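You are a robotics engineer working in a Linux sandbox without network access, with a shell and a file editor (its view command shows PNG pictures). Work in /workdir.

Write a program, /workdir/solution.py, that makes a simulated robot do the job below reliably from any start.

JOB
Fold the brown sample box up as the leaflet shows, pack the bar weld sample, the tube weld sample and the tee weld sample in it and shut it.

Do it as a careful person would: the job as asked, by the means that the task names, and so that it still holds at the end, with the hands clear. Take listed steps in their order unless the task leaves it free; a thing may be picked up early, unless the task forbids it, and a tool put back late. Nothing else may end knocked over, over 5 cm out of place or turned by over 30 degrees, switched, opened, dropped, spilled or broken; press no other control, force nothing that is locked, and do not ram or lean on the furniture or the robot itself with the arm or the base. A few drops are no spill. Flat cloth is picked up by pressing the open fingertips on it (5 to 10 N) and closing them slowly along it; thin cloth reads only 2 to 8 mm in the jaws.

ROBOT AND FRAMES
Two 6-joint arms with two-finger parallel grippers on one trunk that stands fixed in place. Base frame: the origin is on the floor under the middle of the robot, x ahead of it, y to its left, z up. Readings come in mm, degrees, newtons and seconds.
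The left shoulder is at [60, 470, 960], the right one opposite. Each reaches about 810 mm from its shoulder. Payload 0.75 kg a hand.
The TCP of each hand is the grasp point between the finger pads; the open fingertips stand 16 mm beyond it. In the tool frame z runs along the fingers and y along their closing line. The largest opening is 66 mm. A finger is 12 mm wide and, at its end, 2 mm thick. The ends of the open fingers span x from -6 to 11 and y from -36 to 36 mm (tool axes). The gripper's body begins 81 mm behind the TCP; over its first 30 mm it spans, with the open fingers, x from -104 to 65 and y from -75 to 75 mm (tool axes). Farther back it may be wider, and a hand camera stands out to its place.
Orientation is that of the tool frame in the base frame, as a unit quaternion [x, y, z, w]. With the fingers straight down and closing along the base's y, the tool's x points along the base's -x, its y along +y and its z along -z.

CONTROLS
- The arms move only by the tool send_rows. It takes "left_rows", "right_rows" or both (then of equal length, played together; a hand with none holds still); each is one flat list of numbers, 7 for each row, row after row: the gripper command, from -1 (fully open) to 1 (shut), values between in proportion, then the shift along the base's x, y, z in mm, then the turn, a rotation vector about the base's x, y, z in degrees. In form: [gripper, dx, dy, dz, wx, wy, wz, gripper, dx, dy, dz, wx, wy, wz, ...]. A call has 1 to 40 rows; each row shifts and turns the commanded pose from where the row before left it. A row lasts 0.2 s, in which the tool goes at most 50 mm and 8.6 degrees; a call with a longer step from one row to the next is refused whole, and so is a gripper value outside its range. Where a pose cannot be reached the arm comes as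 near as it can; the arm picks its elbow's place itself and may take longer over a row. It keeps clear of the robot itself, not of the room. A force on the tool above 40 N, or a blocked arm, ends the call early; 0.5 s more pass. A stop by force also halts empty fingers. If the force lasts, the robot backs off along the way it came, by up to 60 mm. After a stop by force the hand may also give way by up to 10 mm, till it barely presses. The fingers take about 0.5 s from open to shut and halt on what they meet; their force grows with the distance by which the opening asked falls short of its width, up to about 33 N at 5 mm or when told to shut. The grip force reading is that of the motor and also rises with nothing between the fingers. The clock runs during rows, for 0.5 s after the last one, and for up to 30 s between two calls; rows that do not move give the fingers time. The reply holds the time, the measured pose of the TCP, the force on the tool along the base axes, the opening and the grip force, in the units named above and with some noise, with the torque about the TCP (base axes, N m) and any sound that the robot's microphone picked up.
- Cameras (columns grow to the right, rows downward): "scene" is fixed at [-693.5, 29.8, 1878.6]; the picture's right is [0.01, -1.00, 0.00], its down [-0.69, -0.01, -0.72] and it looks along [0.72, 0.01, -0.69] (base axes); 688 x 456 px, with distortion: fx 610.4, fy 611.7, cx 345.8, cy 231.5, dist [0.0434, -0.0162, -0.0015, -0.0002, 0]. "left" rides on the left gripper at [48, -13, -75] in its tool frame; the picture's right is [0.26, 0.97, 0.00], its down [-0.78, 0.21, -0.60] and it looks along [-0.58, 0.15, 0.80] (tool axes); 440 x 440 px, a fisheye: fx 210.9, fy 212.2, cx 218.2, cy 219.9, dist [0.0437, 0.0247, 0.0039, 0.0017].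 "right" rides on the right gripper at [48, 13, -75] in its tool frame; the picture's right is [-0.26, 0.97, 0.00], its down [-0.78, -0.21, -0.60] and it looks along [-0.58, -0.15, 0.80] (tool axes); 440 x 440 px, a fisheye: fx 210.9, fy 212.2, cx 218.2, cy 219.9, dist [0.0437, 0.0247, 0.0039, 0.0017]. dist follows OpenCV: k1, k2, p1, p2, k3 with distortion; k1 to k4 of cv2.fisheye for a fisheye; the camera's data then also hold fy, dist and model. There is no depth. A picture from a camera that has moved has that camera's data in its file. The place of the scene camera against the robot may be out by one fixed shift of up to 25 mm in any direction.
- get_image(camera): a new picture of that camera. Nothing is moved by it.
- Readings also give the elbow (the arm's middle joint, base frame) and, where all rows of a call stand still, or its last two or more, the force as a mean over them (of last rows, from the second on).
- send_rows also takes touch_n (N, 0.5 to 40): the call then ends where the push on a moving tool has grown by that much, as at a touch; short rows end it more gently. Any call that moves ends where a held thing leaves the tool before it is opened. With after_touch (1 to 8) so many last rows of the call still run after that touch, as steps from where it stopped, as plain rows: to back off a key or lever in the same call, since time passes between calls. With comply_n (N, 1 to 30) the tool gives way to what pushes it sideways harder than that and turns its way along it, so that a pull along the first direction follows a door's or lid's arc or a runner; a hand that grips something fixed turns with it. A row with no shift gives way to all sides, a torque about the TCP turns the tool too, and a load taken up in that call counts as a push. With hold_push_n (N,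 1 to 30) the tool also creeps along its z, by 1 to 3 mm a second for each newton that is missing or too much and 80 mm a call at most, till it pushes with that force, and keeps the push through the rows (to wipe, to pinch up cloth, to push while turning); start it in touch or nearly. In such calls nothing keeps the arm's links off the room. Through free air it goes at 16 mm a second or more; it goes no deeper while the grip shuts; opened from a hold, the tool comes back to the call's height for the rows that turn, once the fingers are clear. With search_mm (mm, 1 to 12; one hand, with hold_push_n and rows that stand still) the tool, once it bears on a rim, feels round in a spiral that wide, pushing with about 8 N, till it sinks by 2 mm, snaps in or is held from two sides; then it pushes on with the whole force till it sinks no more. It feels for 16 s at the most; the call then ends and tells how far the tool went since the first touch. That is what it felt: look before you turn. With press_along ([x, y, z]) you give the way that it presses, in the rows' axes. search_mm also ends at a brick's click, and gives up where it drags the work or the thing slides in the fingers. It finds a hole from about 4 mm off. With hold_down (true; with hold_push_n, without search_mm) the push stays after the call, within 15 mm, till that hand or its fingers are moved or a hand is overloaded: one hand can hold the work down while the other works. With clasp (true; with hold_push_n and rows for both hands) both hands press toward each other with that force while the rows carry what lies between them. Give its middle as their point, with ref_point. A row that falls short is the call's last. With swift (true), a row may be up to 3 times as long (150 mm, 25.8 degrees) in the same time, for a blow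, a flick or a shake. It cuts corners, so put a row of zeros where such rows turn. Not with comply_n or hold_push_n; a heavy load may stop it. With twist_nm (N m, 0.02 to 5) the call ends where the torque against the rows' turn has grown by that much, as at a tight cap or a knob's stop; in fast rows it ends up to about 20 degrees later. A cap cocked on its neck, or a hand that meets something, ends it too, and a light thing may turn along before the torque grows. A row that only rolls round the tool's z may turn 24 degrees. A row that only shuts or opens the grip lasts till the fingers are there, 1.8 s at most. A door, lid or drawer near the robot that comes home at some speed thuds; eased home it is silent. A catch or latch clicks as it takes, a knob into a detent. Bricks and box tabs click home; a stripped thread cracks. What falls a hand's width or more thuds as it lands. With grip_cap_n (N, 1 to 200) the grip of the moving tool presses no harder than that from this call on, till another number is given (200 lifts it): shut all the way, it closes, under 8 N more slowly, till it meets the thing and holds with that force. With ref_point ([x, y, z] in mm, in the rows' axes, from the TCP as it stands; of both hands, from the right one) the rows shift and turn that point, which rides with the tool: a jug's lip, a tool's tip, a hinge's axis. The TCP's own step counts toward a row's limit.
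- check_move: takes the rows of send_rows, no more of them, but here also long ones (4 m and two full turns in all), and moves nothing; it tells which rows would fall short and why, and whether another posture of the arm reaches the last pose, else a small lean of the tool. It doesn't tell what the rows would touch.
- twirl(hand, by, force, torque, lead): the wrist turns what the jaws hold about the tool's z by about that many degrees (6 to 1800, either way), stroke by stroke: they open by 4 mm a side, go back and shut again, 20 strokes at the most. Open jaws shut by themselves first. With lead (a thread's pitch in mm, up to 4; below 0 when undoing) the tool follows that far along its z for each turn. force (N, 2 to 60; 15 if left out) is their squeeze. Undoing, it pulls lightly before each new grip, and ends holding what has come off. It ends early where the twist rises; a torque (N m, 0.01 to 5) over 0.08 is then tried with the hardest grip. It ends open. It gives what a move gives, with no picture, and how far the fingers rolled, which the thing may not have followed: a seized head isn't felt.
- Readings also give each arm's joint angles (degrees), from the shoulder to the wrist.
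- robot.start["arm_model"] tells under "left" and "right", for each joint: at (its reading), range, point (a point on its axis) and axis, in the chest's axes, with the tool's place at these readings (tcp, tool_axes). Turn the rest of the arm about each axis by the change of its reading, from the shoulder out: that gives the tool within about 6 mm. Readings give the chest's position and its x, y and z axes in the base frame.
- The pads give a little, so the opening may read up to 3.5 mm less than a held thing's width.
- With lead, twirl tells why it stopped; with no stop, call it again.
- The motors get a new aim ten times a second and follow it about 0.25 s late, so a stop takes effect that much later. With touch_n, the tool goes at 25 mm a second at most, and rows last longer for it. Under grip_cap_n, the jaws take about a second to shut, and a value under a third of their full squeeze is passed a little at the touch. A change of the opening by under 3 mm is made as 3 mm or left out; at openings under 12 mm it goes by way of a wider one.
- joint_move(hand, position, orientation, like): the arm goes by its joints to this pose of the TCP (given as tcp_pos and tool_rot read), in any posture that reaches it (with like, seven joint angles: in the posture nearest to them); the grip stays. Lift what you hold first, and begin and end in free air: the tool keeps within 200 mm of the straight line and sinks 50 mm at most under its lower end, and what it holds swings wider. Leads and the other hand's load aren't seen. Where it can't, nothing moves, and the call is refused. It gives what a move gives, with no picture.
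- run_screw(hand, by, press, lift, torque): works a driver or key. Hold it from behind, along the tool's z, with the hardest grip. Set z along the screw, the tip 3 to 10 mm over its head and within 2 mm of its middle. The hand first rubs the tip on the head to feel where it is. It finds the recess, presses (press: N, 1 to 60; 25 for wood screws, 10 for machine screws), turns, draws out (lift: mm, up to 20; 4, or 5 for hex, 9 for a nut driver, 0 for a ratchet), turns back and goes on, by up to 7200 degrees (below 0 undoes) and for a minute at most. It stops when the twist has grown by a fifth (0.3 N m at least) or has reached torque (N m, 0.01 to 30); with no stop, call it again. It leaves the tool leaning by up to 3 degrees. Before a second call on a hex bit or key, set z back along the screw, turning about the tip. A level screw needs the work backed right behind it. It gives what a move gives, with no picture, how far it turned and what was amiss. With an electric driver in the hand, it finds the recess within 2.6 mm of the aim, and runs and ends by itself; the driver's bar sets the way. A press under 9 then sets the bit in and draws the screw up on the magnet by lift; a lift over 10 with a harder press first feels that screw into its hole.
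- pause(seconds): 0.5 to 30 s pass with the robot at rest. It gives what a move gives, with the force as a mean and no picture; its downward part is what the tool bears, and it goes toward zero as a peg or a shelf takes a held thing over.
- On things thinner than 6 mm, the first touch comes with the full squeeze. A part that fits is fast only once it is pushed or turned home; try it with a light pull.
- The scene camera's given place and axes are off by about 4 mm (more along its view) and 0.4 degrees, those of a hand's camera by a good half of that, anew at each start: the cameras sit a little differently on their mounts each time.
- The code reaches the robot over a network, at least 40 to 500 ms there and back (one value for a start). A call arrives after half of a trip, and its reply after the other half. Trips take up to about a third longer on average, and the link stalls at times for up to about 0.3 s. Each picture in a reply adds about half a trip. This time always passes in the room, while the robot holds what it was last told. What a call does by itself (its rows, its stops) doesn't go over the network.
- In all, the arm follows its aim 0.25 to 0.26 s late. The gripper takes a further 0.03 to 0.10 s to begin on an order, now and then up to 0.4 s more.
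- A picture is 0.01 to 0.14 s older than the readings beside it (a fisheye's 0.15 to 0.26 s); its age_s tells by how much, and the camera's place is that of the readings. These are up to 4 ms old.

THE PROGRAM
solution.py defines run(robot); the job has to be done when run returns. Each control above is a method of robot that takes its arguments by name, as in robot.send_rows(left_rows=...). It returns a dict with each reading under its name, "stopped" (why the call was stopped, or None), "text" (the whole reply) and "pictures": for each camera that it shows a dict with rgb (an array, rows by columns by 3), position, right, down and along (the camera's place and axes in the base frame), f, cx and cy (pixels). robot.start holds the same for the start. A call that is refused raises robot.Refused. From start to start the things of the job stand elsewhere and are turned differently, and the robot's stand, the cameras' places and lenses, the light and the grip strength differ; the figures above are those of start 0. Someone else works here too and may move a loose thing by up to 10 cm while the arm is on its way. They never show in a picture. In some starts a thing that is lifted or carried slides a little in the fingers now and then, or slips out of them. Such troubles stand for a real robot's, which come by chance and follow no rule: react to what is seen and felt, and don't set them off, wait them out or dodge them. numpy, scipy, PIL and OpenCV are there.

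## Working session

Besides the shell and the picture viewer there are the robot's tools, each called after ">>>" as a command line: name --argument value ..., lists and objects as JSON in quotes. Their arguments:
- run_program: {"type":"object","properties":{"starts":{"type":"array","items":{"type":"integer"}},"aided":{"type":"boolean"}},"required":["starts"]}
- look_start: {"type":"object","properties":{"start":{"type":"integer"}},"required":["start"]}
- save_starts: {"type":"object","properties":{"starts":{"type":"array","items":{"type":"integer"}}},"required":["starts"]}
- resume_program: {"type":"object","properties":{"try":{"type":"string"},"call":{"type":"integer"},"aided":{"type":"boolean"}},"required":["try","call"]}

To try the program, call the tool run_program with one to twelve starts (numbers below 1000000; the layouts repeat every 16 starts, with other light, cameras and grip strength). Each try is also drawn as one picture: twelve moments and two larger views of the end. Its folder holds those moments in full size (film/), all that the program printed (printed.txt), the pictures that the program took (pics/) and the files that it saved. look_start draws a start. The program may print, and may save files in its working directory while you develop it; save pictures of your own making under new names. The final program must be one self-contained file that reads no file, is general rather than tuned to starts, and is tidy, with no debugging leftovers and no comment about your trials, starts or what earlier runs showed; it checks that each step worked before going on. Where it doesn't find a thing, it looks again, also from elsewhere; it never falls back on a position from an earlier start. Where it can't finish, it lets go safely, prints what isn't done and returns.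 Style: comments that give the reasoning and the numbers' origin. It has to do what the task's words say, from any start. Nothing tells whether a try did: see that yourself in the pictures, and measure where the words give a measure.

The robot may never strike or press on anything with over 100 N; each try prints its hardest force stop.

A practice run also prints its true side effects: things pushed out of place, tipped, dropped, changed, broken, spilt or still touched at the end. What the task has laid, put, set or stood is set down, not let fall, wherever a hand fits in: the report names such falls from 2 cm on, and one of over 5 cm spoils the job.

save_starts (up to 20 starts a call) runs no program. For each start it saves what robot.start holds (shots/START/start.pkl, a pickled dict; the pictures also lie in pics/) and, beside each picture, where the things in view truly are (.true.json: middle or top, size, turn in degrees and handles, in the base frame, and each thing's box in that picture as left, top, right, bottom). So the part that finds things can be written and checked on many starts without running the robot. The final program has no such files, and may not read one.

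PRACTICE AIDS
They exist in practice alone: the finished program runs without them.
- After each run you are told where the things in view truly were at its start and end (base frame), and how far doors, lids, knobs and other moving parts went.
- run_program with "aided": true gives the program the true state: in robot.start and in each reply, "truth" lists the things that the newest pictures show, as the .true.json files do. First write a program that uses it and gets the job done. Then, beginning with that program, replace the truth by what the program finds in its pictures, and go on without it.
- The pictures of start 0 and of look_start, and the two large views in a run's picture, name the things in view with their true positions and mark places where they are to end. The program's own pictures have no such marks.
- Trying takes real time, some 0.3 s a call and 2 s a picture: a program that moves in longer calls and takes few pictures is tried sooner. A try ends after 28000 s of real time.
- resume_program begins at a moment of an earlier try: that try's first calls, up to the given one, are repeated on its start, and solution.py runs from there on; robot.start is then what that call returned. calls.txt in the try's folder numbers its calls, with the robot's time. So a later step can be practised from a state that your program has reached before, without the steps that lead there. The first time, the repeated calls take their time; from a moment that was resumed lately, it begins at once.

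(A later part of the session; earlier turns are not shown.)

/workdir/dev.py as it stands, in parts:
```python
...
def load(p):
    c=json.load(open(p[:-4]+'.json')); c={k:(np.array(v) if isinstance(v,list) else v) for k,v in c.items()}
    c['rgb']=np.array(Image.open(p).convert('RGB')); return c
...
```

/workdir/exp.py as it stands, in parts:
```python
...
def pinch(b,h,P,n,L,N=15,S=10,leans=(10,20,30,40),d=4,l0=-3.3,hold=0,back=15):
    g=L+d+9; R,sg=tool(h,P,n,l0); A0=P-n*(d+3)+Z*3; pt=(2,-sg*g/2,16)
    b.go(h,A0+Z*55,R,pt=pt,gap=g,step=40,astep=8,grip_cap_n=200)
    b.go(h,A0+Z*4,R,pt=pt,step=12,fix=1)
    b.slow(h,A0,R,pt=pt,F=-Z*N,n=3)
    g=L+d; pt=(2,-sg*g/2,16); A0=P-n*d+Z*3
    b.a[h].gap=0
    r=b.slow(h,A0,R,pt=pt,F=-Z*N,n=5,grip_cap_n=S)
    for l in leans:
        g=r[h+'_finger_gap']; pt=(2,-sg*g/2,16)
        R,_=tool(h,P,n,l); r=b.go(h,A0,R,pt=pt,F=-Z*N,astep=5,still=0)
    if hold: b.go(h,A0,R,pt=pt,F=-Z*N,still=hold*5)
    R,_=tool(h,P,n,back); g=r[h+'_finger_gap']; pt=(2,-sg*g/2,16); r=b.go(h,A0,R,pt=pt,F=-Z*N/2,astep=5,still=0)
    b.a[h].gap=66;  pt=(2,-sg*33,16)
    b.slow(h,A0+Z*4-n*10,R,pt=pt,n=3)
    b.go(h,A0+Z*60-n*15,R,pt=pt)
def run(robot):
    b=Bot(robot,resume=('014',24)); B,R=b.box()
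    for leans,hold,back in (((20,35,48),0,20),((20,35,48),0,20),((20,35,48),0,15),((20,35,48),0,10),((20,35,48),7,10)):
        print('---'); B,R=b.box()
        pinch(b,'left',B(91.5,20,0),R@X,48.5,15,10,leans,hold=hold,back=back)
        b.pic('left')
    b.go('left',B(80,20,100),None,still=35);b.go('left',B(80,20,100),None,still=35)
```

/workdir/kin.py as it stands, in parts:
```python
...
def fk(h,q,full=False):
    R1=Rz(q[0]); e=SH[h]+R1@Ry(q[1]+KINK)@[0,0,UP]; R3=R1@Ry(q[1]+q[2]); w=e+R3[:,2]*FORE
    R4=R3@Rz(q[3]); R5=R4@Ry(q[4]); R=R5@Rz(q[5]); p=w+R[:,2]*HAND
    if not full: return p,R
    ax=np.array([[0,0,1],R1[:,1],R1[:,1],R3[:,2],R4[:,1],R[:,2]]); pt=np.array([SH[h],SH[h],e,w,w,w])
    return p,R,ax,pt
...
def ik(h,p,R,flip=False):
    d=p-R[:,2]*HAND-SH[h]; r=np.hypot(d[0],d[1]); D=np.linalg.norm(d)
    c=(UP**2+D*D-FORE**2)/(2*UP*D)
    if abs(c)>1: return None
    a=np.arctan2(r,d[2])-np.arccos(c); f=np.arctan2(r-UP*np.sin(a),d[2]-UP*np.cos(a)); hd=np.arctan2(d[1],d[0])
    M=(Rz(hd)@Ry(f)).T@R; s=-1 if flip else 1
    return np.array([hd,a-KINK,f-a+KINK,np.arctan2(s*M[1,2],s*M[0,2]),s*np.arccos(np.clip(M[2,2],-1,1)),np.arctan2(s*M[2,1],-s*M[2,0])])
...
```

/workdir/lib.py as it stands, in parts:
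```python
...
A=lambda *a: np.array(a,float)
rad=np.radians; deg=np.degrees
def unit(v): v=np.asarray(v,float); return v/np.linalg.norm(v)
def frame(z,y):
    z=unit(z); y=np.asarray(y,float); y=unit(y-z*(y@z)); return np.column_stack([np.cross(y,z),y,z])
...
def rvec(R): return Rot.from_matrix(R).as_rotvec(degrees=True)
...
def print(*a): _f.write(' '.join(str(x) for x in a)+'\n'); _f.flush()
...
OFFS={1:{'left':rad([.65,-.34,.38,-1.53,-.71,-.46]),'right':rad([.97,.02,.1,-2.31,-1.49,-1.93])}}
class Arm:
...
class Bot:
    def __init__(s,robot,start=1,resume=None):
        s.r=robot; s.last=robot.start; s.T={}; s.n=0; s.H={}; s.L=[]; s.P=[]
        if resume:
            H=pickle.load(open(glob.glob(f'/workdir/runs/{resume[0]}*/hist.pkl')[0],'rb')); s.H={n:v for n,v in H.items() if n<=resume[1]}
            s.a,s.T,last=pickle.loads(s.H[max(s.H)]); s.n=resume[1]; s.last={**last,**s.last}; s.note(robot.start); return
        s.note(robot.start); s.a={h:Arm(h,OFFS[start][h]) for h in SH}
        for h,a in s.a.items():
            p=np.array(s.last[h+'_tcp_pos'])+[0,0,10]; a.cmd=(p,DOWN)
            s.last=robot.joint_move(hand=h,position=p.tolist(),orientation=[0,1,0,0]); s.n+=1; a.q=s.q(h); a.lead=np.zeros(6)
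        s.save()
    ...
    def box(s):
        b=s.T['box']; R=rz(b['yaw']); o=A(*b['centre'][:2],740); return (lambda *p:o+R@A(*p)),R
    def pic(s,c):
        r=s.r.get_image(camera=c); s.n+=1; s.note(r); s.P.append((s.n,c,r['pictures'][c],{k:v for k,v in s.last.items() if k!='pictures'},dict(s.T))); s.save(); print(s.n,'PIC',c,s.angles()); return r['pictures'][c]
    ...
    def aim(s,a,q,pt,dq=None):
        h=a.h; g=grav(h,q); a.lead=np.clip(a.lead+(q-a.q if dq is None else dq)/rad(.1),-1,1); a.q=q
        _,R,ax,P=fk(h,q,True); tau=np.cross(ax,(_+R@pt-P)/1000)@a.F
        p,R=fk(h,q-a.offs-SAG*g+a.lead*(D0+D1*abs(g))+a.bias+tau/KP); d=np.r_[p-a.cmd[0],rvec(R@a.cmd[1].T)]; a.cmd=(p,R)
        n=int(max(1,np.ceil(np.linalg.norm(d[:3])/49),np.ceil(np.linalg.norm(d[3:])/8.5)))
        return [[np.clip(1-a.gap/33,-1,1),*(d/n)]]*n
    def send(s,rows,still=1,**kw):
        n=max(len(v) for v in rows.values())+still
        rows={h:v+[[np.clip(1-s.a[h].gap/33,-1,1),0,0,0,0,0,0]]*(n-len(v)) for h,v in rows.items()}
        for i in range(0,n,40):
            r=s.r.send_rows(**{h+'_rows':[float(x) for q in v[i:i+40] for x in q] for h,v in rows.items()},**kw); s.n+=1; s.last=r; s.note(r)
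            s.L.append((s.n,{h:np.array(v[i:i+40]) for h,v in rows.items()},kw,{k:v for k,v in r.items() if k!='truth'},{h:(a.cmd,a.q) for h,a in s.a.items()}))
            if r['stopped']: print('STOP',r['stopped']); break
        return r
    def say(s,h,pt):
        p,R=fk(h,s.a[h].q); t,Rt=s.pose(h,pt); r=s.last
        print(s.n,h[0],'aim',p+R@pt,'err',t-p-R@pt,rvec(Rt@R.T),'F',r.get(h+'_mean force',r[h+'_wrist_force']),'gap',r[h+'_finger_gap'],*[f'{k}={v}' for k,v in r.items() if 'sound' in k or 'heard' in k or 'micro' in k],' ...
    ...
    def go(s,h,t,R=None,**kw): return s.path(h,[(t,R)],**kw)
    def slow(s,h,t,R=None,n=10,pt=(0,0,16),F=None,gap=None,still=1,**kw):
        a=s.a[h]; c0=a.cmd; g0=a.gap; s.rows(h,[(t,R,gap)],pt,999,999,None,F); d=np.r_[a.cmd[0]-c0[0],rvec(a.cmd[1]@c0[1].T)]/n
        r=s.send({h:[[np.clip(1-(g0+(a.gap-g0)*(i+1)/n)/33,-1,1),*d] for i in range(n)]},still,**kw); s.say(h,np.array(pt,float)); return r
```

```bash
cd /workdir; ./o | grep -v "798\.\|747\." | sed -e 's/aim \[[^]]*\] //'
```

```text
---
28 l err [0.3 1.1 1.7] [0.3 -0. -0.2] F [-1.6, -0.7, 22.0] gap 61.0 | box [370, 59, 742] 2 t0 fw=1 rs=13
29 l err [3.3 1. 1.2] [-0. -0.4 -0. ] F [12.0, -8.7, 8.4] gap 52.1 | box [374, 59, 741] 2 t0 rs=13
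30 l err [2.3 3. 0.3] [0.1 0.1 0.7] F [7.9, -6.0, 6.6] gap 43.7 | box [369, 59, 741] 3 t0 rs=36
31 l err [3.8 3.9 2.2] [-0.2 0.3 1.1] F [8.8, -6.6, 8.3] gap 43.4 | box [368, 60, 741] 3 t0 rs=51
32 l err [3.8 3.5 2.2] [-0.4 0.3 1.3] F [0.5, -0.3, 21.1] gap 42.8 | box [368, 60, 741] 3 t0 rs=64
33 l err [5.4 3.4 2.6] [0. -0.1 0.5] F [-4.9, 6.4, 10.8] gap 42.8 | box [368, 60, 741] 3 t0 rs=37
35 l err [-1.5 0.5 -1.2] [0.2 0.2 0.3] F [-0.4, 0.4, -5.8] gap 65.8 | box [362, 60, 741] 3 t0 rs=31
36 PIC left box [362, 60, 741] 3 t0 rs=31
---
40 l err [0.5 0.1 1.6] [0.3 -0. -0.2] F [-14.4, 12.1, 21.5] gap 60.8 | box [362, 60, 741] 3 t0 rs=31
41 l err [-0. -0.4 1.4] [0.1 0.1 -0.3] F [6.7, -5.1, 10.5] gap 42.3 | box [365, 60, 741] 3 t0 rs=32
42 l err [2.9 1. 0.5] [-0.1 0.1 0.5] F [10.1, -6.8, 8.3] gap 34.7 | box [362, 60, 741] 3 t0 rs=59
43 l err [3.9 1.8 2.5] [-0.4 0. 0.9] F [6.0, -3.3, 8.8] gap 33.0 | box [361, 61, 741] 4 t0 rs=75
44 l err [4. 0.6 2.6] [-0.7 -0. 0.9] F [0.4, 2.2, 24.3] gap 32.8 | box [361, 61, 741] 4 t0 rs=89
45 l err [-3.1 -0.6 -1.3] [0.3 0.7 0.1] F [-9.4, 10.2, 12.1] gap 15.4 | box [362, 61, 741] 3 t0 rs=88
47 l err [-2.4 -1.7 -1.1] [0.1 0.4 -0. ] F [0.6, 0.5, -7.0] gap 66.1 | box [350, 62, 741] 3 t0 rs=46
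48 PIC left box [350, 62, 741] 3 t0 rs=46
---
52 l err [-1.1 -0.1 1.2] [-0.2 -0.3 -0.2] F [2.3, -3.5, 21.7] gap 61.0 | box [350, 62, 741] 3 t0 rs=46
53 l err [-3.6 -0.9 1.6] [0. 0.3 -0.3] F [0.2, 0.7, 12.3] gap 38.4 | box [357, 62, 741] 3 t0 rs=46
54 l err [-4.8 -1.2 -1.9] [-0.2 0.6 -0. ] F [6.9, -6.5, 7.4] gap 17.6 | box [358, 61, 741] 3 t0 rs=94
55 l err [-1.2 1.6 -2.6] [-0.3 0.7 0.3] F [7.0, -6.7, 5.5] gap 2.2 | box [351, 63, 741] 3 t0 rs=121
56 l err [4.8 2. 1.7] [-0.6 0.6 0.4] F [5.1, -3.5, 19.9] gap 2.5 | box [351, 63, 741] 3 t0 rs=131
57 l err [2.7 1.9 2.1] [-0.1 -0.4 -0.1] F [-3.9, 7.2, 12.4] gap 2.5 | box [348, 64, 741] 3 t0 rs=105
59 l err [-2.4 -0.5 -0.1] [-0. 0.2 -0.2] F [0.0, -0.2, -6.5] gap 65.8 | box [333, 64, 741] 2 t0 rs=69
60 PIC left box [333, 64, 741] 2 t0 rs=69
---
64 l err [0.6 -0. 1.4] [0.1 -0.1 -0.3] F [-2.1, 1.0, 22.2] gap 60.5 | box [333, 64, 741] 2 t0 rs=69
65 l err [-3.6 -0.2 1.6] [0.3 0.4 -0.4] F [2.1, -3.1, 12.5] gap 35.3 | box [337, 64, 741] 2 t0 rs=68
66 l err [-5.6 0.1 -3.5] [0.5 0.7 -0.1] F [5.3, -5.8, 5.8] gap 4.2 | box [338, 64, 741] 2 t0 rs=102
67 l err [6.9 1.8 1.3] [-0.4 0.2 0.8] F [6.5, -4.8, 16.2] gap 2.5 | box [336, 65, 741] 2 t0 rs=119
68 l err [7.4 1.8 1.9] [-0.3 0.4 0.8] F [3.8, 0.0, 20.4] gap 2.5 | box [336, 65, 741] 2 t0 rs=131
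69 l err [4.8 1.6 2.4] [0.1 -0.5 0.3] F [-3.6, 6.9, 10.8] gap 2.2 | box [334, 65, 741] 2 t0 rs=100
71 l err [-0.3 -1.3 -0.3] [0.2 0.3 -0.1] F [-0.4, -0.1, -6.0] gap 65.8 | box [317, 66, 742] 2 t0 rs=71
72 PIC left box [317, 66, 742] 2 t0 rs=71
---
76 l err [-0.2 0.4 1.4] [-0.1 -0.2 -0.2] F [-8.2, 6.6, 21.4] gap 61.0 | box [317, 66, 742] 2 t0 rs=71
77 l err [-3.7 -0.3 1.5] [-0. 0. -0.4] F [2.9, -3.7, 12.9] gap 33.6 | box [324, 65, 741] 2 t0 rs=71
78 l err [-4.9 0.4 -2.9] [0. 0.4 -0.1] F [3.7, -5.2, 6.7] gap 2.2 | box [323, 65, 741] 2 t0 rs=108
79 l err [6.1 2.5 1.9] [-0.7 0.4 0.6] F [6.0, -3.2, 18.0] gap 2.2 | box [320, 66, 741] 2 t0 rs=123
80 l err [6. 2.5 1.8] [-0.9 0.6 0.7] F [5.4, -3.7, 18.9] gap 2.5 | box [320, 66, 741] 2 t0 rs=132
81 l err [5.7 2.5 1.7] [-0.6 0.2 0.3] F [6.06, -2.51, 19.32] gap 2.5 | box [319, 66, 741] 2 t0 rs=133
82 l err [3.9 2.5 2.9] [-0.1 -0.6 0.1] F [-4.3, 6.7, 12.5] gap 2.2 | box [317, 67, 741] 2 t0 rs=100
84 l err [-0.4 1.2 -0.9] [0.1 0.1 -0.2] F [0.6, -0.8, -6.4] gap 66.1 | box [302, 66, 741] 2 t0 rs=78
85 PIC left box [302, 66, 741] 2 t0 rs=78
86 l err [-0.6 1. 0.8] [-0. 0. -0.2] F [7.18, -8.21, -3.19] gap 66.1 | box [302, 66, 741] 2 t0 rs=78
87 l err [-0.7 0.7 1.6] [-0. 0. -0.2] F [5.24, -5.92, -2.85] gap 66.1 | box [302, 66, 741] 2 t0 rs=78
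```

```bash
cd /workdir
python - <<'E'
import re
s=open('exp.py').read()
s=s.replace("if hold: b.go(h,A0,R,pt=pt,F=-Z*N,still=hold*5)","for _ in range(hold//10): b.last=b.r.pause(seconds=10); b.n+=1")
s=s[:s.index('def run')]+'''def run(robot):
    b=Bot(robot,resume=('014',24)); B,R=b.box()
    for leans,hold,back in (((20,35,48),0,20),((20,35,48),0,20),((20,),30,5),((20,),60,10),((20,35,48),30,15)):
        print('---'); B,R=b.box()
        pinch(b,'left',B(91.5,20,0),R@X,48.5,15,10,leans,hold=hold,back=back)
        b.pic('left')
'''
s=s.replace("b.slow(h,A0+Z*4-n*10,R,pt=pt,n=3)\n    b.go(h,A0+Z*60-n*15,R,pt=pt)","b.slow(h,A0+Z*12-n*10,R,pt=pt,n=3)\n    b.go(h,A0+Z*60-n*15,R,pt=pt)")
s=s.replace("    b.a[h].gap=66;  pt","    b.go(h,A0+Z*3,R,pt=pt,still=0)\n    b.a[h].gap=66;  pt")
open('exp.py','w').write(s)
E
```

```text
(no output)
```

>>> resume_program --try "014_start1" --call 24 --aided true

```text
start 1: the program ran to its end; ended at 253 s after 73 calls; force stops 0; side effects: none; picture: runs/016_start1/film.png
truly, at the start (base frame, mm): brown sample box middle [388.0, 59.0, 741.0], turned 1.0 degrees; bar weld sample middle [589.0, -182.0, 748.0], turned -49.0 degrees; brown sample box inside top [388.0, 60.0, 743.0], turned 1.0 degrees; tube weld sample middle [497.0, -300.0, 750.0], turned -108.0 degrees; tee weld sample middle [334.0, -276.0, 750.0], turned -48.0 degrees; brown sample box left side middle [272.0, 57.0, 741.0], turned to 0.0 degrees (shut 90.0, open 0.0); brown sample box left front ear middle [274.0, -51.0, 741.0], turned to -0.0 degrees (shut 90.0, open 0.0); brown sample box front wall middle [390.0, -47.0, 741.0], turned to -0.0 degrees (shut 90.0, open 0.0); brown sample box wall top middle [390.0,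 -75.0, 741.0], turned to -0.0 degrees (shut 90.0, open 0.0); brown sample box inner wall middle [390.0, -101.0, 741.0], turned to 0.0 degrees (shut 90.0, open 0.0); brown sample box left back ear middle [271.0, 162.0, 741.0], turned to 0.0 degrees (shut 90.0, open 0.0); brown sample box back wall middle [386.0, 164.0, 741.0], turned to -0.0 degrees (shut 90.0, open 0.0); brown sample box right side middle [504.0, 60.0, 741.0], turned to 0.0 degrees (shut 90.0, open 0.0); brown sample box right front ear middle [505.0, -47.0, 741.0], turned to -0.0 degrees (shut 90.0, open 0.0); brown sample box left lid wing middle [279.0, 266.0, 741.0], turned to 0.0 degrees (shut 90.0, open 0.0); brown sample box right back ear middle [502.0, 166.0, 741.0], turned to 0.0 degrees (shut 90.0, open 0.0)
truly, at the end (base frame, mm): brown sample box middle [356.0, 53.0, 742.0], turned 1.0 degrees; bar weld sample middle [589.0, -182.0, 748.0], turned -49.0 degrees; brown sample box inside top [356.0, 55.0, 743.0], turned 1.0 degrees; tube weld sample middle [497.0, -300.0, 750.0], turned -108.0 degrees; tee weld sample middle [334.0, -276.0, 750.0], turned -48.0 degrees; brown sample box right side middle [453.0, 54.0, 765.0], turned to 78.2 degrees (shut 90.0, open 0.0); brown sample box right back ear middle [452.0, 160.0, 765.0], turned to -0.0 degrees (shut 90.0, open 0.0); brown sample box right front ear middle [454.0, -53.0, 765.0], turned to 0.1 degrees (shut 90.0, open 0.0); brown sample box back wall middle [355.0, 159.0, 742.0], turned to -0.0 degrees (shut 90.0, open 0.0); brown sample box front wall middle [358.0, -53.0, 742.0], turned to 0.0 degrees (shut 90.0, open 0.0); brown sample box wall top middle [358.0, -80.0, 742.0], turned to -0.1 degrees (shut 90.0, open 0.0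); brown sample box right lid wing middle [459.0, 264.0, 742.0], turned to 0.0 degrees (shut 90.0, open 0.0); brown sample box inner wall middle [358.0, -107.0, 742.0], turned to -0.0 degrees (shut 90.0, open 0.0); brown sample box lid middle [354.0, 259.0, 741.0], turned to 0.0 degrees (shut 90.0, open 0.0); brown sample box left side middle [241.0, 52.0, 742.0], turned to 0.1 degrees (shut 90.0, open 0.0); brown sample box left back ear middle [240.0, 157.0, 742.0], turned to 0.2 degrees (shut 90.0, open 0.0)
truly, parts that move: brown sample box left side turns from 90 (shut) to 0 (open) degrees: 0 at the start, 0 to 0.1 on the way, 0.1 at the end; brown sample box left front ear turns from 90 (shut) to 0 (open) degrees: -0 at the start, -0 to -0 on the way, -0 at the end; brown sample box front wall turns from 90 (shut) to 0 (open) degrees: -0 at the start, -0 to 0.6 on the way, 0 at the end; brown sample box wall top turns from 90 (shut) to 0 (open) degrees: -0 at the start, -0.1 to -0 on the way, -0.1 at the end; brown sample box inner wall turns from 90 (shut) to 0 (open) degrees: 0 at the start, 0 to 0 on the way, -0 at the end; brown sample box left back ear turns from 90 (shut) to 0 (open) degrees: 0 at the start, 0 to 0.2 on the way, 0.2 at the end; brown sample box back wall turns from 90 (shut) to 0 (open) degrees: -0 at the start, -0 to 0.2 on the way, -0 at the end; brown sample box right side turns from 90 (shut) to 0 (open) degrees: 0 at the start, 0 to 131.6 on the way, 78.2 at the end
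```

```bash
cd /workdir; ./o | grep -v "798\.\|747\." | sed -e 's/aim \[[^]]*\] //; s/err.*F/F/'
```

```text
---
28 l F [-3.0, 0.9, 21.8] gap 61.3 | box [370, 59, 742] 2 t0 fw=1 rs=13
29 l F [11.6, -9.7, 8.6] gap 51.2 | box [373, 59, 741] 2 t0 rs=13
30 l F [9.3, -7.3, 8.6] gap 43.7 | box [369, 59, 741] 3 t0 rs=36
31 l F [8.6, -6.7, 7.9] gap 43.1 | box [367, 60, 741] 3 t0 rs=51
32 l F [-1.3, 2.3, 22.8] gap 42.8 | box [367, 60, 741] 3 t0 rs=64
33 l F [-5.6, 6.9, 12.1] gap 42.8 | box [367, 60, 741] 3 t0 rs=37
STOP stopped in row 1 (left hand): the held thing left the tool; the commanded pose is now the measured one
34 l F [-2.4, 4.2, 1.7] gap 27.2 | box [364, 60, 741] 2 t0 rs=46
35 l F [4.7, -6.5, -6.2] gap 66.1 | box [364, 60, 741] 2 t0 rs=31
36 l F [8.5, -10.2, -4.5] gap 66.1 | box [364, 60, 741] 2 t0 rs=31
37 PIC left box [364, 60, 741] 2 t0 rs=31
---
41 l F [-6.7, 6.6, 23.8] gap 60.8 | box [364, 60, 741] 2 t0 rs=31
42 l F [-5.0, 6.5, 11.7] gap 41.7 | box [368, 59, 741] 2 t0 rs=31
43 l F [11.0, -8.5, 9.2] gap 36.1 | box [367, 59, 741] 2 t0 rs=57
44 l F [8.9, -6.6, 11.4] gap 34.7 | box [366, 59, 741] 3 t0 rs=73
45 l F [1.4, 2.7, 24.1] gap 34.2 | box [366, 59, 741] 3 t0 rs=86
46 l F [-8.1, 9.4, 14.5] gap 23.0 | box [367, 59, 741] 3 t0 rs=79
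47 l F [1.6, -0.4, -5.7] gap 16.2 | box [369, 58, 742] 2 t0 rs=87
48 l F [-1.3, 0.3, -6.5] gap 65.5 | box [357, 57, 741] 1 t0 rs=44
49 l F [-0.6, 0.8, -6.4] gap 65.5 | box [357, 57, 741] 1 t0 rs=44
50 PIC left box [357, 57, 741] 1 t0 rs=44
---
54 l F [3.2, -4.4, 25.2] gap 60.5 | box [357, 57, 741] 1 t0 rs=44
55 l F [1.6, -2.3, 12.6] gap 35.3 | box [363, 56, 741] 1 t0 rs=46
56 l F [4.4, -8.2, 7.4] gap 11.2 | box [364, 56, 741] 1 t0 rs=98
60 l F [-5.5, 6.8, 12.1] gap 2.5 | box [363, 57, 741] 1 t0 rs=95
61 l F [11.6, -11.7, -5.6] gap 2.5 | box [361, 57, 743] 1 t1 rs=93
62 l F [-7.0, 6.6, 3.0] gap 66.1 | box [360, 57, 742] 1 t0 rs=63
63 l F [0.6, 0.3, -5.3] gap 66.1 | box [360, 57, 742] 1 t0 rs=63
64 PIC left box [360, 57, 742] 1 t0 rs=63
---
68 l F [-12.8, 11.9, 23.6] gap 61.0 | box [360, 57, 742] 1 t0 rs=63
69 l F [-2.5, 3.5, 12.6] gap 30.8 | box [368, 55, 741] 1 t0 rs=62
70 l F [7.8, -7.6, 7.8] gap 2.0 | box [366, 55, 741] 1 t0 rs=108
77 l F [-4.4, 6.2, 10.3] gap 2.5 | box [362, 57, 741] 1 t0 rs=100
78 l F [7.3, -7.8, -5.9] gap 2.2 | box [359, 56, 742] 1 t0 rs=98
79 l F [-10.9, 10.3, 2.2] gap 65.8 | box [356, 56, 741] 1 t0 rs=63
80 l F [1.0, 0.3, -6.3] gap 65.8 | box [356, 56, 741] 1 t0 rs=63
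81 PIC left box [356, 56, 741] 1 t0 rs=63
---
85 l F [-14.5, 13.0, 23.1] gap 60.5 | box [356, 56, 741] 1 t0 rs=63
86 l F [1.3, -1.1, 10.4] gap 35.8 | box [361, 55, 741] 1 t0 rs=63
87 l F [4.3, -5.4, 5.5] gap 4.2 | box [361, 55, 741] 1 t0 rs=102
88 l F [9.0, -7.2, 9.4] gap 2.8 | box [356, 56, 741] 2 t0 rs=119
89 l F [1.9, 0.7, 22.8] gap 2.5 | box [356, 56, 741] 2 t0 rs=131
93 l F [-6.1, 8.1, 13.5] gap 2.2 | box [354, 56, 741] 2 t0 rs=105
94 l F [-1.3, 0.0, -6.6] gap 2.2 | box [353, 56, 742] 1 t0 rs=104
95 l F [-9.6, 10.7, 2.4] gap 65.8 | box [356, 53, 742] 1 t0 rs=78
96 l F [0.2, 1.4, -5.9] gap 65.8 | box [356, 53, 742] 1 t0 rs=78
97 PIC left box [356, 53, 742] 1 t0 rs=78
```

```bash
cd /workdir
cat an3.py an4.py dev.py; python - <<'E'
import json,glob
for s in range(16):
    T={}
    for f in glob.glob(f'/workdir/shots/{s}/pics/*.true.json'):
        for t in json.load(open(f))['things']: T[t['name']]=t
    print(s,[(n.split()[0],[int(v) for v in t['centre']],t.get('yaw')) for n,t in T.items() if 'yaw' in t and 'centre' in t])
E
```

```text
import pickle,sys,glob,cv2; from kin import *; from dev import *
from scipy.optimize import least_squares
from scipy.ndimage import map_coordinates
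np.set_printoptions(suppress=True,precision=1,linewidth=200)
HALF=np.array([(0,322.5),(72,322.5),(82,284),(87,282),(87,275.5),(127,259.5),(127,179),(114,153.5),(99.5,137.5),(88.5,134),(94,132),(130,132),(139,113),(140,78),(140,-78),(139,-118),(130,-137),(94,-137),(92,-131),(88,-136),(87,-183),(69,-183),(67,-186),(35,-186),(33,-183),(0,-183)],float)
def samples(half,step=6):
    P=[];N=[];I=[]
    for sg in (1,-1):
        for i,(a,b) in enumerate(zip(half[:-1],half[1:])):
            L=np.linalg.norm(b-a)
            if L<12: continue
            u=(b-a)/L; n=np.array([-u[1],u[0]])
            for t in np.linspace(3,L-3,max(2,int(L/step))): P.append((a+u*t)*[sg,1]);N.append(n*[sg,1]);I.append(i)
    return np.array(P),np.array(N),np.array(I)
def moved(c,x):
    R=Rot.from_rotvec(x[3:],degrees=True); d=dict(c); d['position']=c['position']+x[:3]
    for k in ('right','down','along'): d[k]=R.apply(c[k])
    return d
def fit(c,o,yaw,half=HALF):
    R=Rz(np.radians(yaw)); P,N,I=samples(half); P=np.c_[P,0*P[:,0]]@R.T+[o[0],o[1],740]; N=np.c_[N,0*N[:,0]]@R.T
    P[:,2]+=3*(((c['position']-P)*N).sum(1)<0)
    im=cv2.GaussianBlur(c['rgb'].astype(np.float32),(0,0),0.7); f=im[...,0]-im[...,2]; s=f/(im.sum(-1)+30)
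    x=np.zeros(6)
    for W in (24,20,12,6,3,3):
        d=moved(c,x); u=project(d,P); n=project(d,P+N*.5)-u; t=project(d,P+np.cross(N,[0,0,.5]))-u; t/=np.linalg.norm(t,axis=1)[:,None]; n-=t*(n*t).sum(1)[:,None]; n/=np.linalg.norm(n,axis=1)[:,None]
        k=np.arange(-W-3,W+3.01,.5); U=u[:,None]+k[:,None]*n[:,None]
        F=map_coordinates(f,[U[...,1],U[...,0]],order=1); S=map_coordinates(s,[U[...,1],U[...,0]],order=1)
        G=(F[:,4:-8]-F[:,8:-4])*((S[:,:-12]>0.06)&(S[:,12:]<-0.04)); j=G.argmax(1).clip(1,G.shape[1]-2); r=np.arange(len(j)); ok=G[r,j]>10
        G=F[:,4:-8]-F[:,8:-4]; a,b,e=G[r,j-1],G[r,j],G[r,j+1]; off=k[j+6]+.5*np.clip((a-e)/(2*(a-2*b+e)-1e-9),-1,1); q=u+off[:,None]*n
        res=lambda x:np.r_[((project(moved(c,x),P[ok])-q[ok])*n[ok]).sum(1),x/[20,20,20,5,5,5]]
        x=least_squares(res,x,loss='soft_l1' if W>6 else 'cauchy',f_scale=max(.5,W/8)).x
    r=res(x)[:-6]; mm=r/np.abs(((project(moved(c,x),P[ok]+N[ok])-project(moved(c,x),P[ok]))*n[ok]).sum(1))
    fit.obs=(P[ok],N[ok],q[ok],n[ok],I[ok]); return x,r,mm,I[ok]
if __name__=='__main__':
    d=glob.glob(f'runs/{sys.argv[1]}*')[0]
    st,L,PP=pickle.load(open(d+'/log.pkl','rb')); out=[]; M=[];II=[]
    for n,h,c,rd,T in PP:
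        x,r,mm,I=fit(c,T['box']['centre'],float(sys.argv[2])); M+=list(mm);II+=list(I)
        tip=np.array(rd[h+'_tcp_pos'])+Rot.from_quat(rd[h+'_tool_rot']).apply([0,0,16]); e=Rot.from_rotvec(x[3:],degrees=True).apply(tip-c['position'])+c['position']+x[:3]-tip
        print(n,h,len(r),round(np.median(abs(r)),2),x,'tip',e,np.degrees(qread(h,rd)).round()); out.append((h,c,rd,x,len(r),np.median(abs(r)),fit.obs))
    M=np.array(M);II=np.array(II)
    print([(int(i),round(float(-np.median(M[II==i])),1)) for i in np.unique(II)])
    pickle.dump(out,open(d+'/fit.pkl','wb'))
import pickle,sys,glob; from kin import *; from dev import *; from an3 import HALF
from scipy.optimize import least_squares
np.set_printoptions(suppress=True,precision=2,linewidth=200)
def grav(h,q):
    p,R,ax,pt=fk(h,q,True); e,w=pt[2],pt[3]; t=np.zeros(6)
    for j0,c,m in ((1,(pt[0]+e)/2+(e-pt[0])*0.18,0.8),(2,(e+w)/2,0.85),(5,w+R[:,2]*100-R[:,0]*10,0.8)):
        for j in range(j0+1): t[j]+=ax[j]@np.cross((c-pt[j])/1000,[0,0,-9.81*m])
    return t
d=glob.glob(f'runs/{sys.argv[1]}*')[0]
F=pickle.load(open(d+'/fit.pkl','rb')); D=[]
for h,c,rd,x,n,m,obs in F:
    p=np.array(rd[h+'_tcp_pos']); R=Rot.from_quat(rd[h+'_tool_rot']).as_matrix(); q=ik(h,p,R); C=np.column_stack([c['right'],c['down'],c['along']])
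    sg=SG[h]; cR=Rot.from_matrix([[-.2557*sg,-.7754,-.5773],[.9667,-.2054*sg,-.1525*sg],[0,-.5971,.8022]]).as_matrix(); cp=np.array([47.3,12.6*sg,-74.7])
    R=Rot.from_matrix(C@cR.T).as_matrix(); q=ik(h,c['position']-R@cp,R)
    D.append((h,c,q,grav(h,q),cp,cR,obs))
for h in []: 
    v=[x for x in D if x[0]==h]; print(h,np.mean([x[4] for x in v],0),np.std([x[4] for x in v],0),np.mean([x[5] for x in v],0).round(4).tolist())
def res(x,w):
    out=[]
    for h,c,q,g,cp,cR,(P,N,u,n,I) in D:
        y=x[:24] if h=='left' else x[24:48]
        p,R=fk(h,q+np.radians(y[:6]+y[6:12]*g+y[18:24]*np.sign(g))); C=R@Rot.from_rotvec(y[15:18],degrees=True).as_matrix()@cR
        e=dict(c,position=p+R@(cp+y[12:15]),right=C[:,0],down=C[:,1],along=C[:,2])
        Q=(P+N*x[51:][I][:,None]-[388,59,0])@Rz(np.radians(x[48])).T+[388+x[49],59+x[50],0]
        out.append(((project(e,Q)-u)*n).sum(1))
    res.each=[np.sqrt(np.mean(np.minimum(o**2,9))) for o in out]
    return np.r_[np.concatenate(out),x/w]
for name,a,b in (('offs',1e-3,1e-3),('comp',.3,1e-3)):
    w=np.r_[[3]*6,[a]*6,[2]*3,[.3]*3,[b]*6]; w=np.r_[w,w,.3,.3,.3,[1]*26]
    s=least_squares(res,np.zeros(77),args=(w,),loss='soft_l1',f_scale=.5,max_nfev=40,x_scale=w); res(s.x,w)
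    print(name,np.round(res.each,1)); print(s.x[:48].reshape(2,24)); print(s.x[48:51],s.x[51:].round(1))
"""Development helpers (not used by the final program)."""
import numpy as np, cv2, json, pickle
from PIL import Image
def load(p):
    c=json.load(open(p[:-4]+'.json')); c={k:(np.array(v) if isinstance(v,list) else v) for k,v in c.items()}
    c['rgb']=np.array(Image.open(p).convert('RGB')); return c
def project(c,P):
    P=np.asarray(P,float); d=P-c['position']
    x,y,z=d@c['right'],d@c['down'],d@c['along']; k=c['dist']
    if c['model']=='fisheye':
        r=np.hypot(x,y)+1e-9; t=np.arctan2(r,z); t2=t*t
        s=t*(1+t2*(k[0]+t2*(k[1]+t2*(k[2]+t2*k[3]))))/r; u,v=x*s,y*s
    else:
        a,b=x/z,y/z; r2=a*a+b*b; s=1+r2*(k[0]+r2*(k[1]+r2*k[4]))
        u=a*s+2*k[2]*a*b+k[3]*(r2+2*a*a); v=b*s+k[2]*(r2+2*b*b)+2*k[3]*a*b
    return np.stack([u*c['f']+c['cx'],v*c['fy']+c['cy']],-1)
def ortho(c,o,ex,ey,w,h,res):
    U,V=np.meshgrid((np.arange(int(w/res))+.5)*res-w/2,h/2-(np.arange(int(h/res))+.5)*res)
    P=np.array(o)+U[...,None]*np.array(ex)+V[...,None]*np.array(ey)
    m=project(c,P).astype(np.float32)
    return cv2.remap(c['rgb'],m[...,0],m[...,1],cv2.INTER_CUBIC)
0 [('brown', [283, 299, 741], -118.0), ('bar', [558, 15, 748], 141.0), ('tube', [570, -138, 750], -153.0), ('tee', [372, 21, 750], -37.0)]
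1 [('brown', [388, 59, 741], 1.0), ('bar', [589, -182, 748], -49.0), ('tube', [497, -300, 750], -108.0), ('tee', [334, -276, 750], -48.0)]
2 [('brown', [468, 6, 741], -8.0), ('bar', [605, -251, 748], 0.0), ('tube', [627, -157, 750], -109.0), ('tee', [462, -240, 750], -28.0)]
3 [('brown', [321, 294, 741], 45.0), ('bar', [582, 143, 748], 106.0), ('tube', [545, 249, 750], 34.0), ('tee', [452, -155, 750], -48.0), ('leaflet', [606, 467, 873], -55.0)]
4 [('brown', [380, 250, 741], 71.0), ('bar', [409, -130, 748], 116.0), ('tube', [552, -5, 750], -60.0), ('tee', [602, -158, 750], -4.0)]
5 [('brown', [324, 59, 741], -24.0), ('bar', [313, -291, 748], -168.0), ('tube', [298, -203, 750], 168.0), ('tee', [554, -235, 750], 178.0)]
6 [('brown', [352, 190, 741], 49.0), ('bar', [613, -79, 748], -22.0), ('tube', [525, -29, 750], 65.0), ('tee', [419, -110, 750], -42.0)]
7 [('brown', [474, 31, 741], 12.0), ('bar', [509, -228, 748], 30.0), ('tube', [392, -259, 750], 177.0), ('tee', [554, -343, 750], -90.0)]
8 [('brown', [462, 74, 741], -11.0), ('bar', [601, -328, 748], 69.0), ('tube', [398, -207, 750], 180.0), ('tee', [522, -233, 750], -79.0)]
9 [('brown', [430, 42, 741], 2.0), ('bar', [401, -226, 748], -79.0), ('tube', [325, -355, 750], 122.0), ('tee', [524, -385, 750], 137.0)]
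10 [('brown', [433, 253, 741], 26.0), ('bar', [548, 21, 748], -129.0), ('tube', [452, -31, 750], -51.0), ('tee', [618, 71, 750], 143.0)]
11 [('brown', [302, 171, 741], 51.0), ('bar', [596, -97, 748], 4.0), ('tube', [395, -86, 750], -46.0), ('tee', [481, -150, 750], -67.0)]
12 [('brown', [466, 16, 741], 3.0), ('bar', [317, -193, 748], -50.0), ('tube', [539, -382, 750], 159.0), ('tee', [305, -298, 750], 79.0)]
13 [('brown', [397, -6, 741], -5.0), ('bar', [304, -328, 748], 88.0), ('tube', [341, -233, 750], 131.0), ('tee', [527, -316, 750], -174.0)]
14 [('brown', [424, 208, 741], 27.0), ('bar', [385, -89, 748], 5.0), ('tube', [510, -32, 750], 75.0), ('tee', [646, 136, 750], 55.0)]
15 [('brown', [436, 19, 741], 22.0), ('bar', [364, -335, 748], -7.0), ('tube', [495, -231, 750], -89.0), ('tee', [558, -277, 750], -66.0)]
```

```bash
cd /workdir; python - <<'E'
s=open('lib.py').read()
s=s.replace("Arm(h,OFFS[start][h])","Arm(h,OFFS[start][h] if start in OFFS else np.zeros(6))")
s+='''    def jrows(s,h,q1,swift=1):
        a=s.a[h]; q0=a.q.copy(); p0,R0=fk(h,q0); L=[fk(h,q0+(q1-q0)*t) for t in np.linspace(0,1,11)]
        n=int(np.ceil(10*max(max(np.linalg.norm(u[0]-v[0])/45,np.linalg.norm(rvec(u[1]@v[1].T))/7.8) for u,v in zip(L,L[1:])))); out=[]; a.F=np.zeros(3)
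        for t in np.arange(1,n+1)/n: out+=s.aim(a,q0+(q1-q0)*t,np.zeros(3))
        return out
def okq(q): return q is not None and q[1]<rad(68) and abs(q[5])<rad(172) and abs(q[3])<rad(172) and q[4]<rad(122)
'''
open('lib.py','w').write(s)
E
cat > exp.py <<'E'
from lib import *
def run(robot):
    b=Bot(robot,start=None); B,R=b.box(); rng=np.random.default_rng(1)
    for h in ('left','right'):
        q0=b.a[h].q.copy(); Q=[]
        for i in range(4000):
            z=unit([*rng.uniform(-.8,.8,2),-1]) if len(Q)%3 or (h=='right') else -Z
            if h=='right' and i>1500: z=unit([*rng.uniform(0,1.6,2),-1])
            t=B(rng.uniform(-40,40),rng.uniform(-80,170),0)-z*rng.uniform(130,230 if h=='left' else 300); a=rng.uniform(0,6.3)
            Rt=frame(z,[np.cos(a),np.sin(a),0]); q=ik(h,t-16*z,Rt)
            if not okq(q) or t[2]<850 or t[0]<270 or (t-z*120)[0]<280 or abs(q[5])>rad(130) or q[4]<rad(15) or (t-z*150-B(0,0,0))@(R@X)*np.sign((R@X)[0])>170: continue
            Q.append(q)
            if len(Q)==(9 if h=='left' else 7): break
        Q.sort(key=lambda q:q[5])
        for q in Q+[q0+[0,-.2,0,0,0,0]]:
            b.send({h:b.jrows(h,q)},still=2); b.say(h,A(0,0,16)); b.pic(h)
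        b.pic('scene')
E
```

```text
(no output)
```

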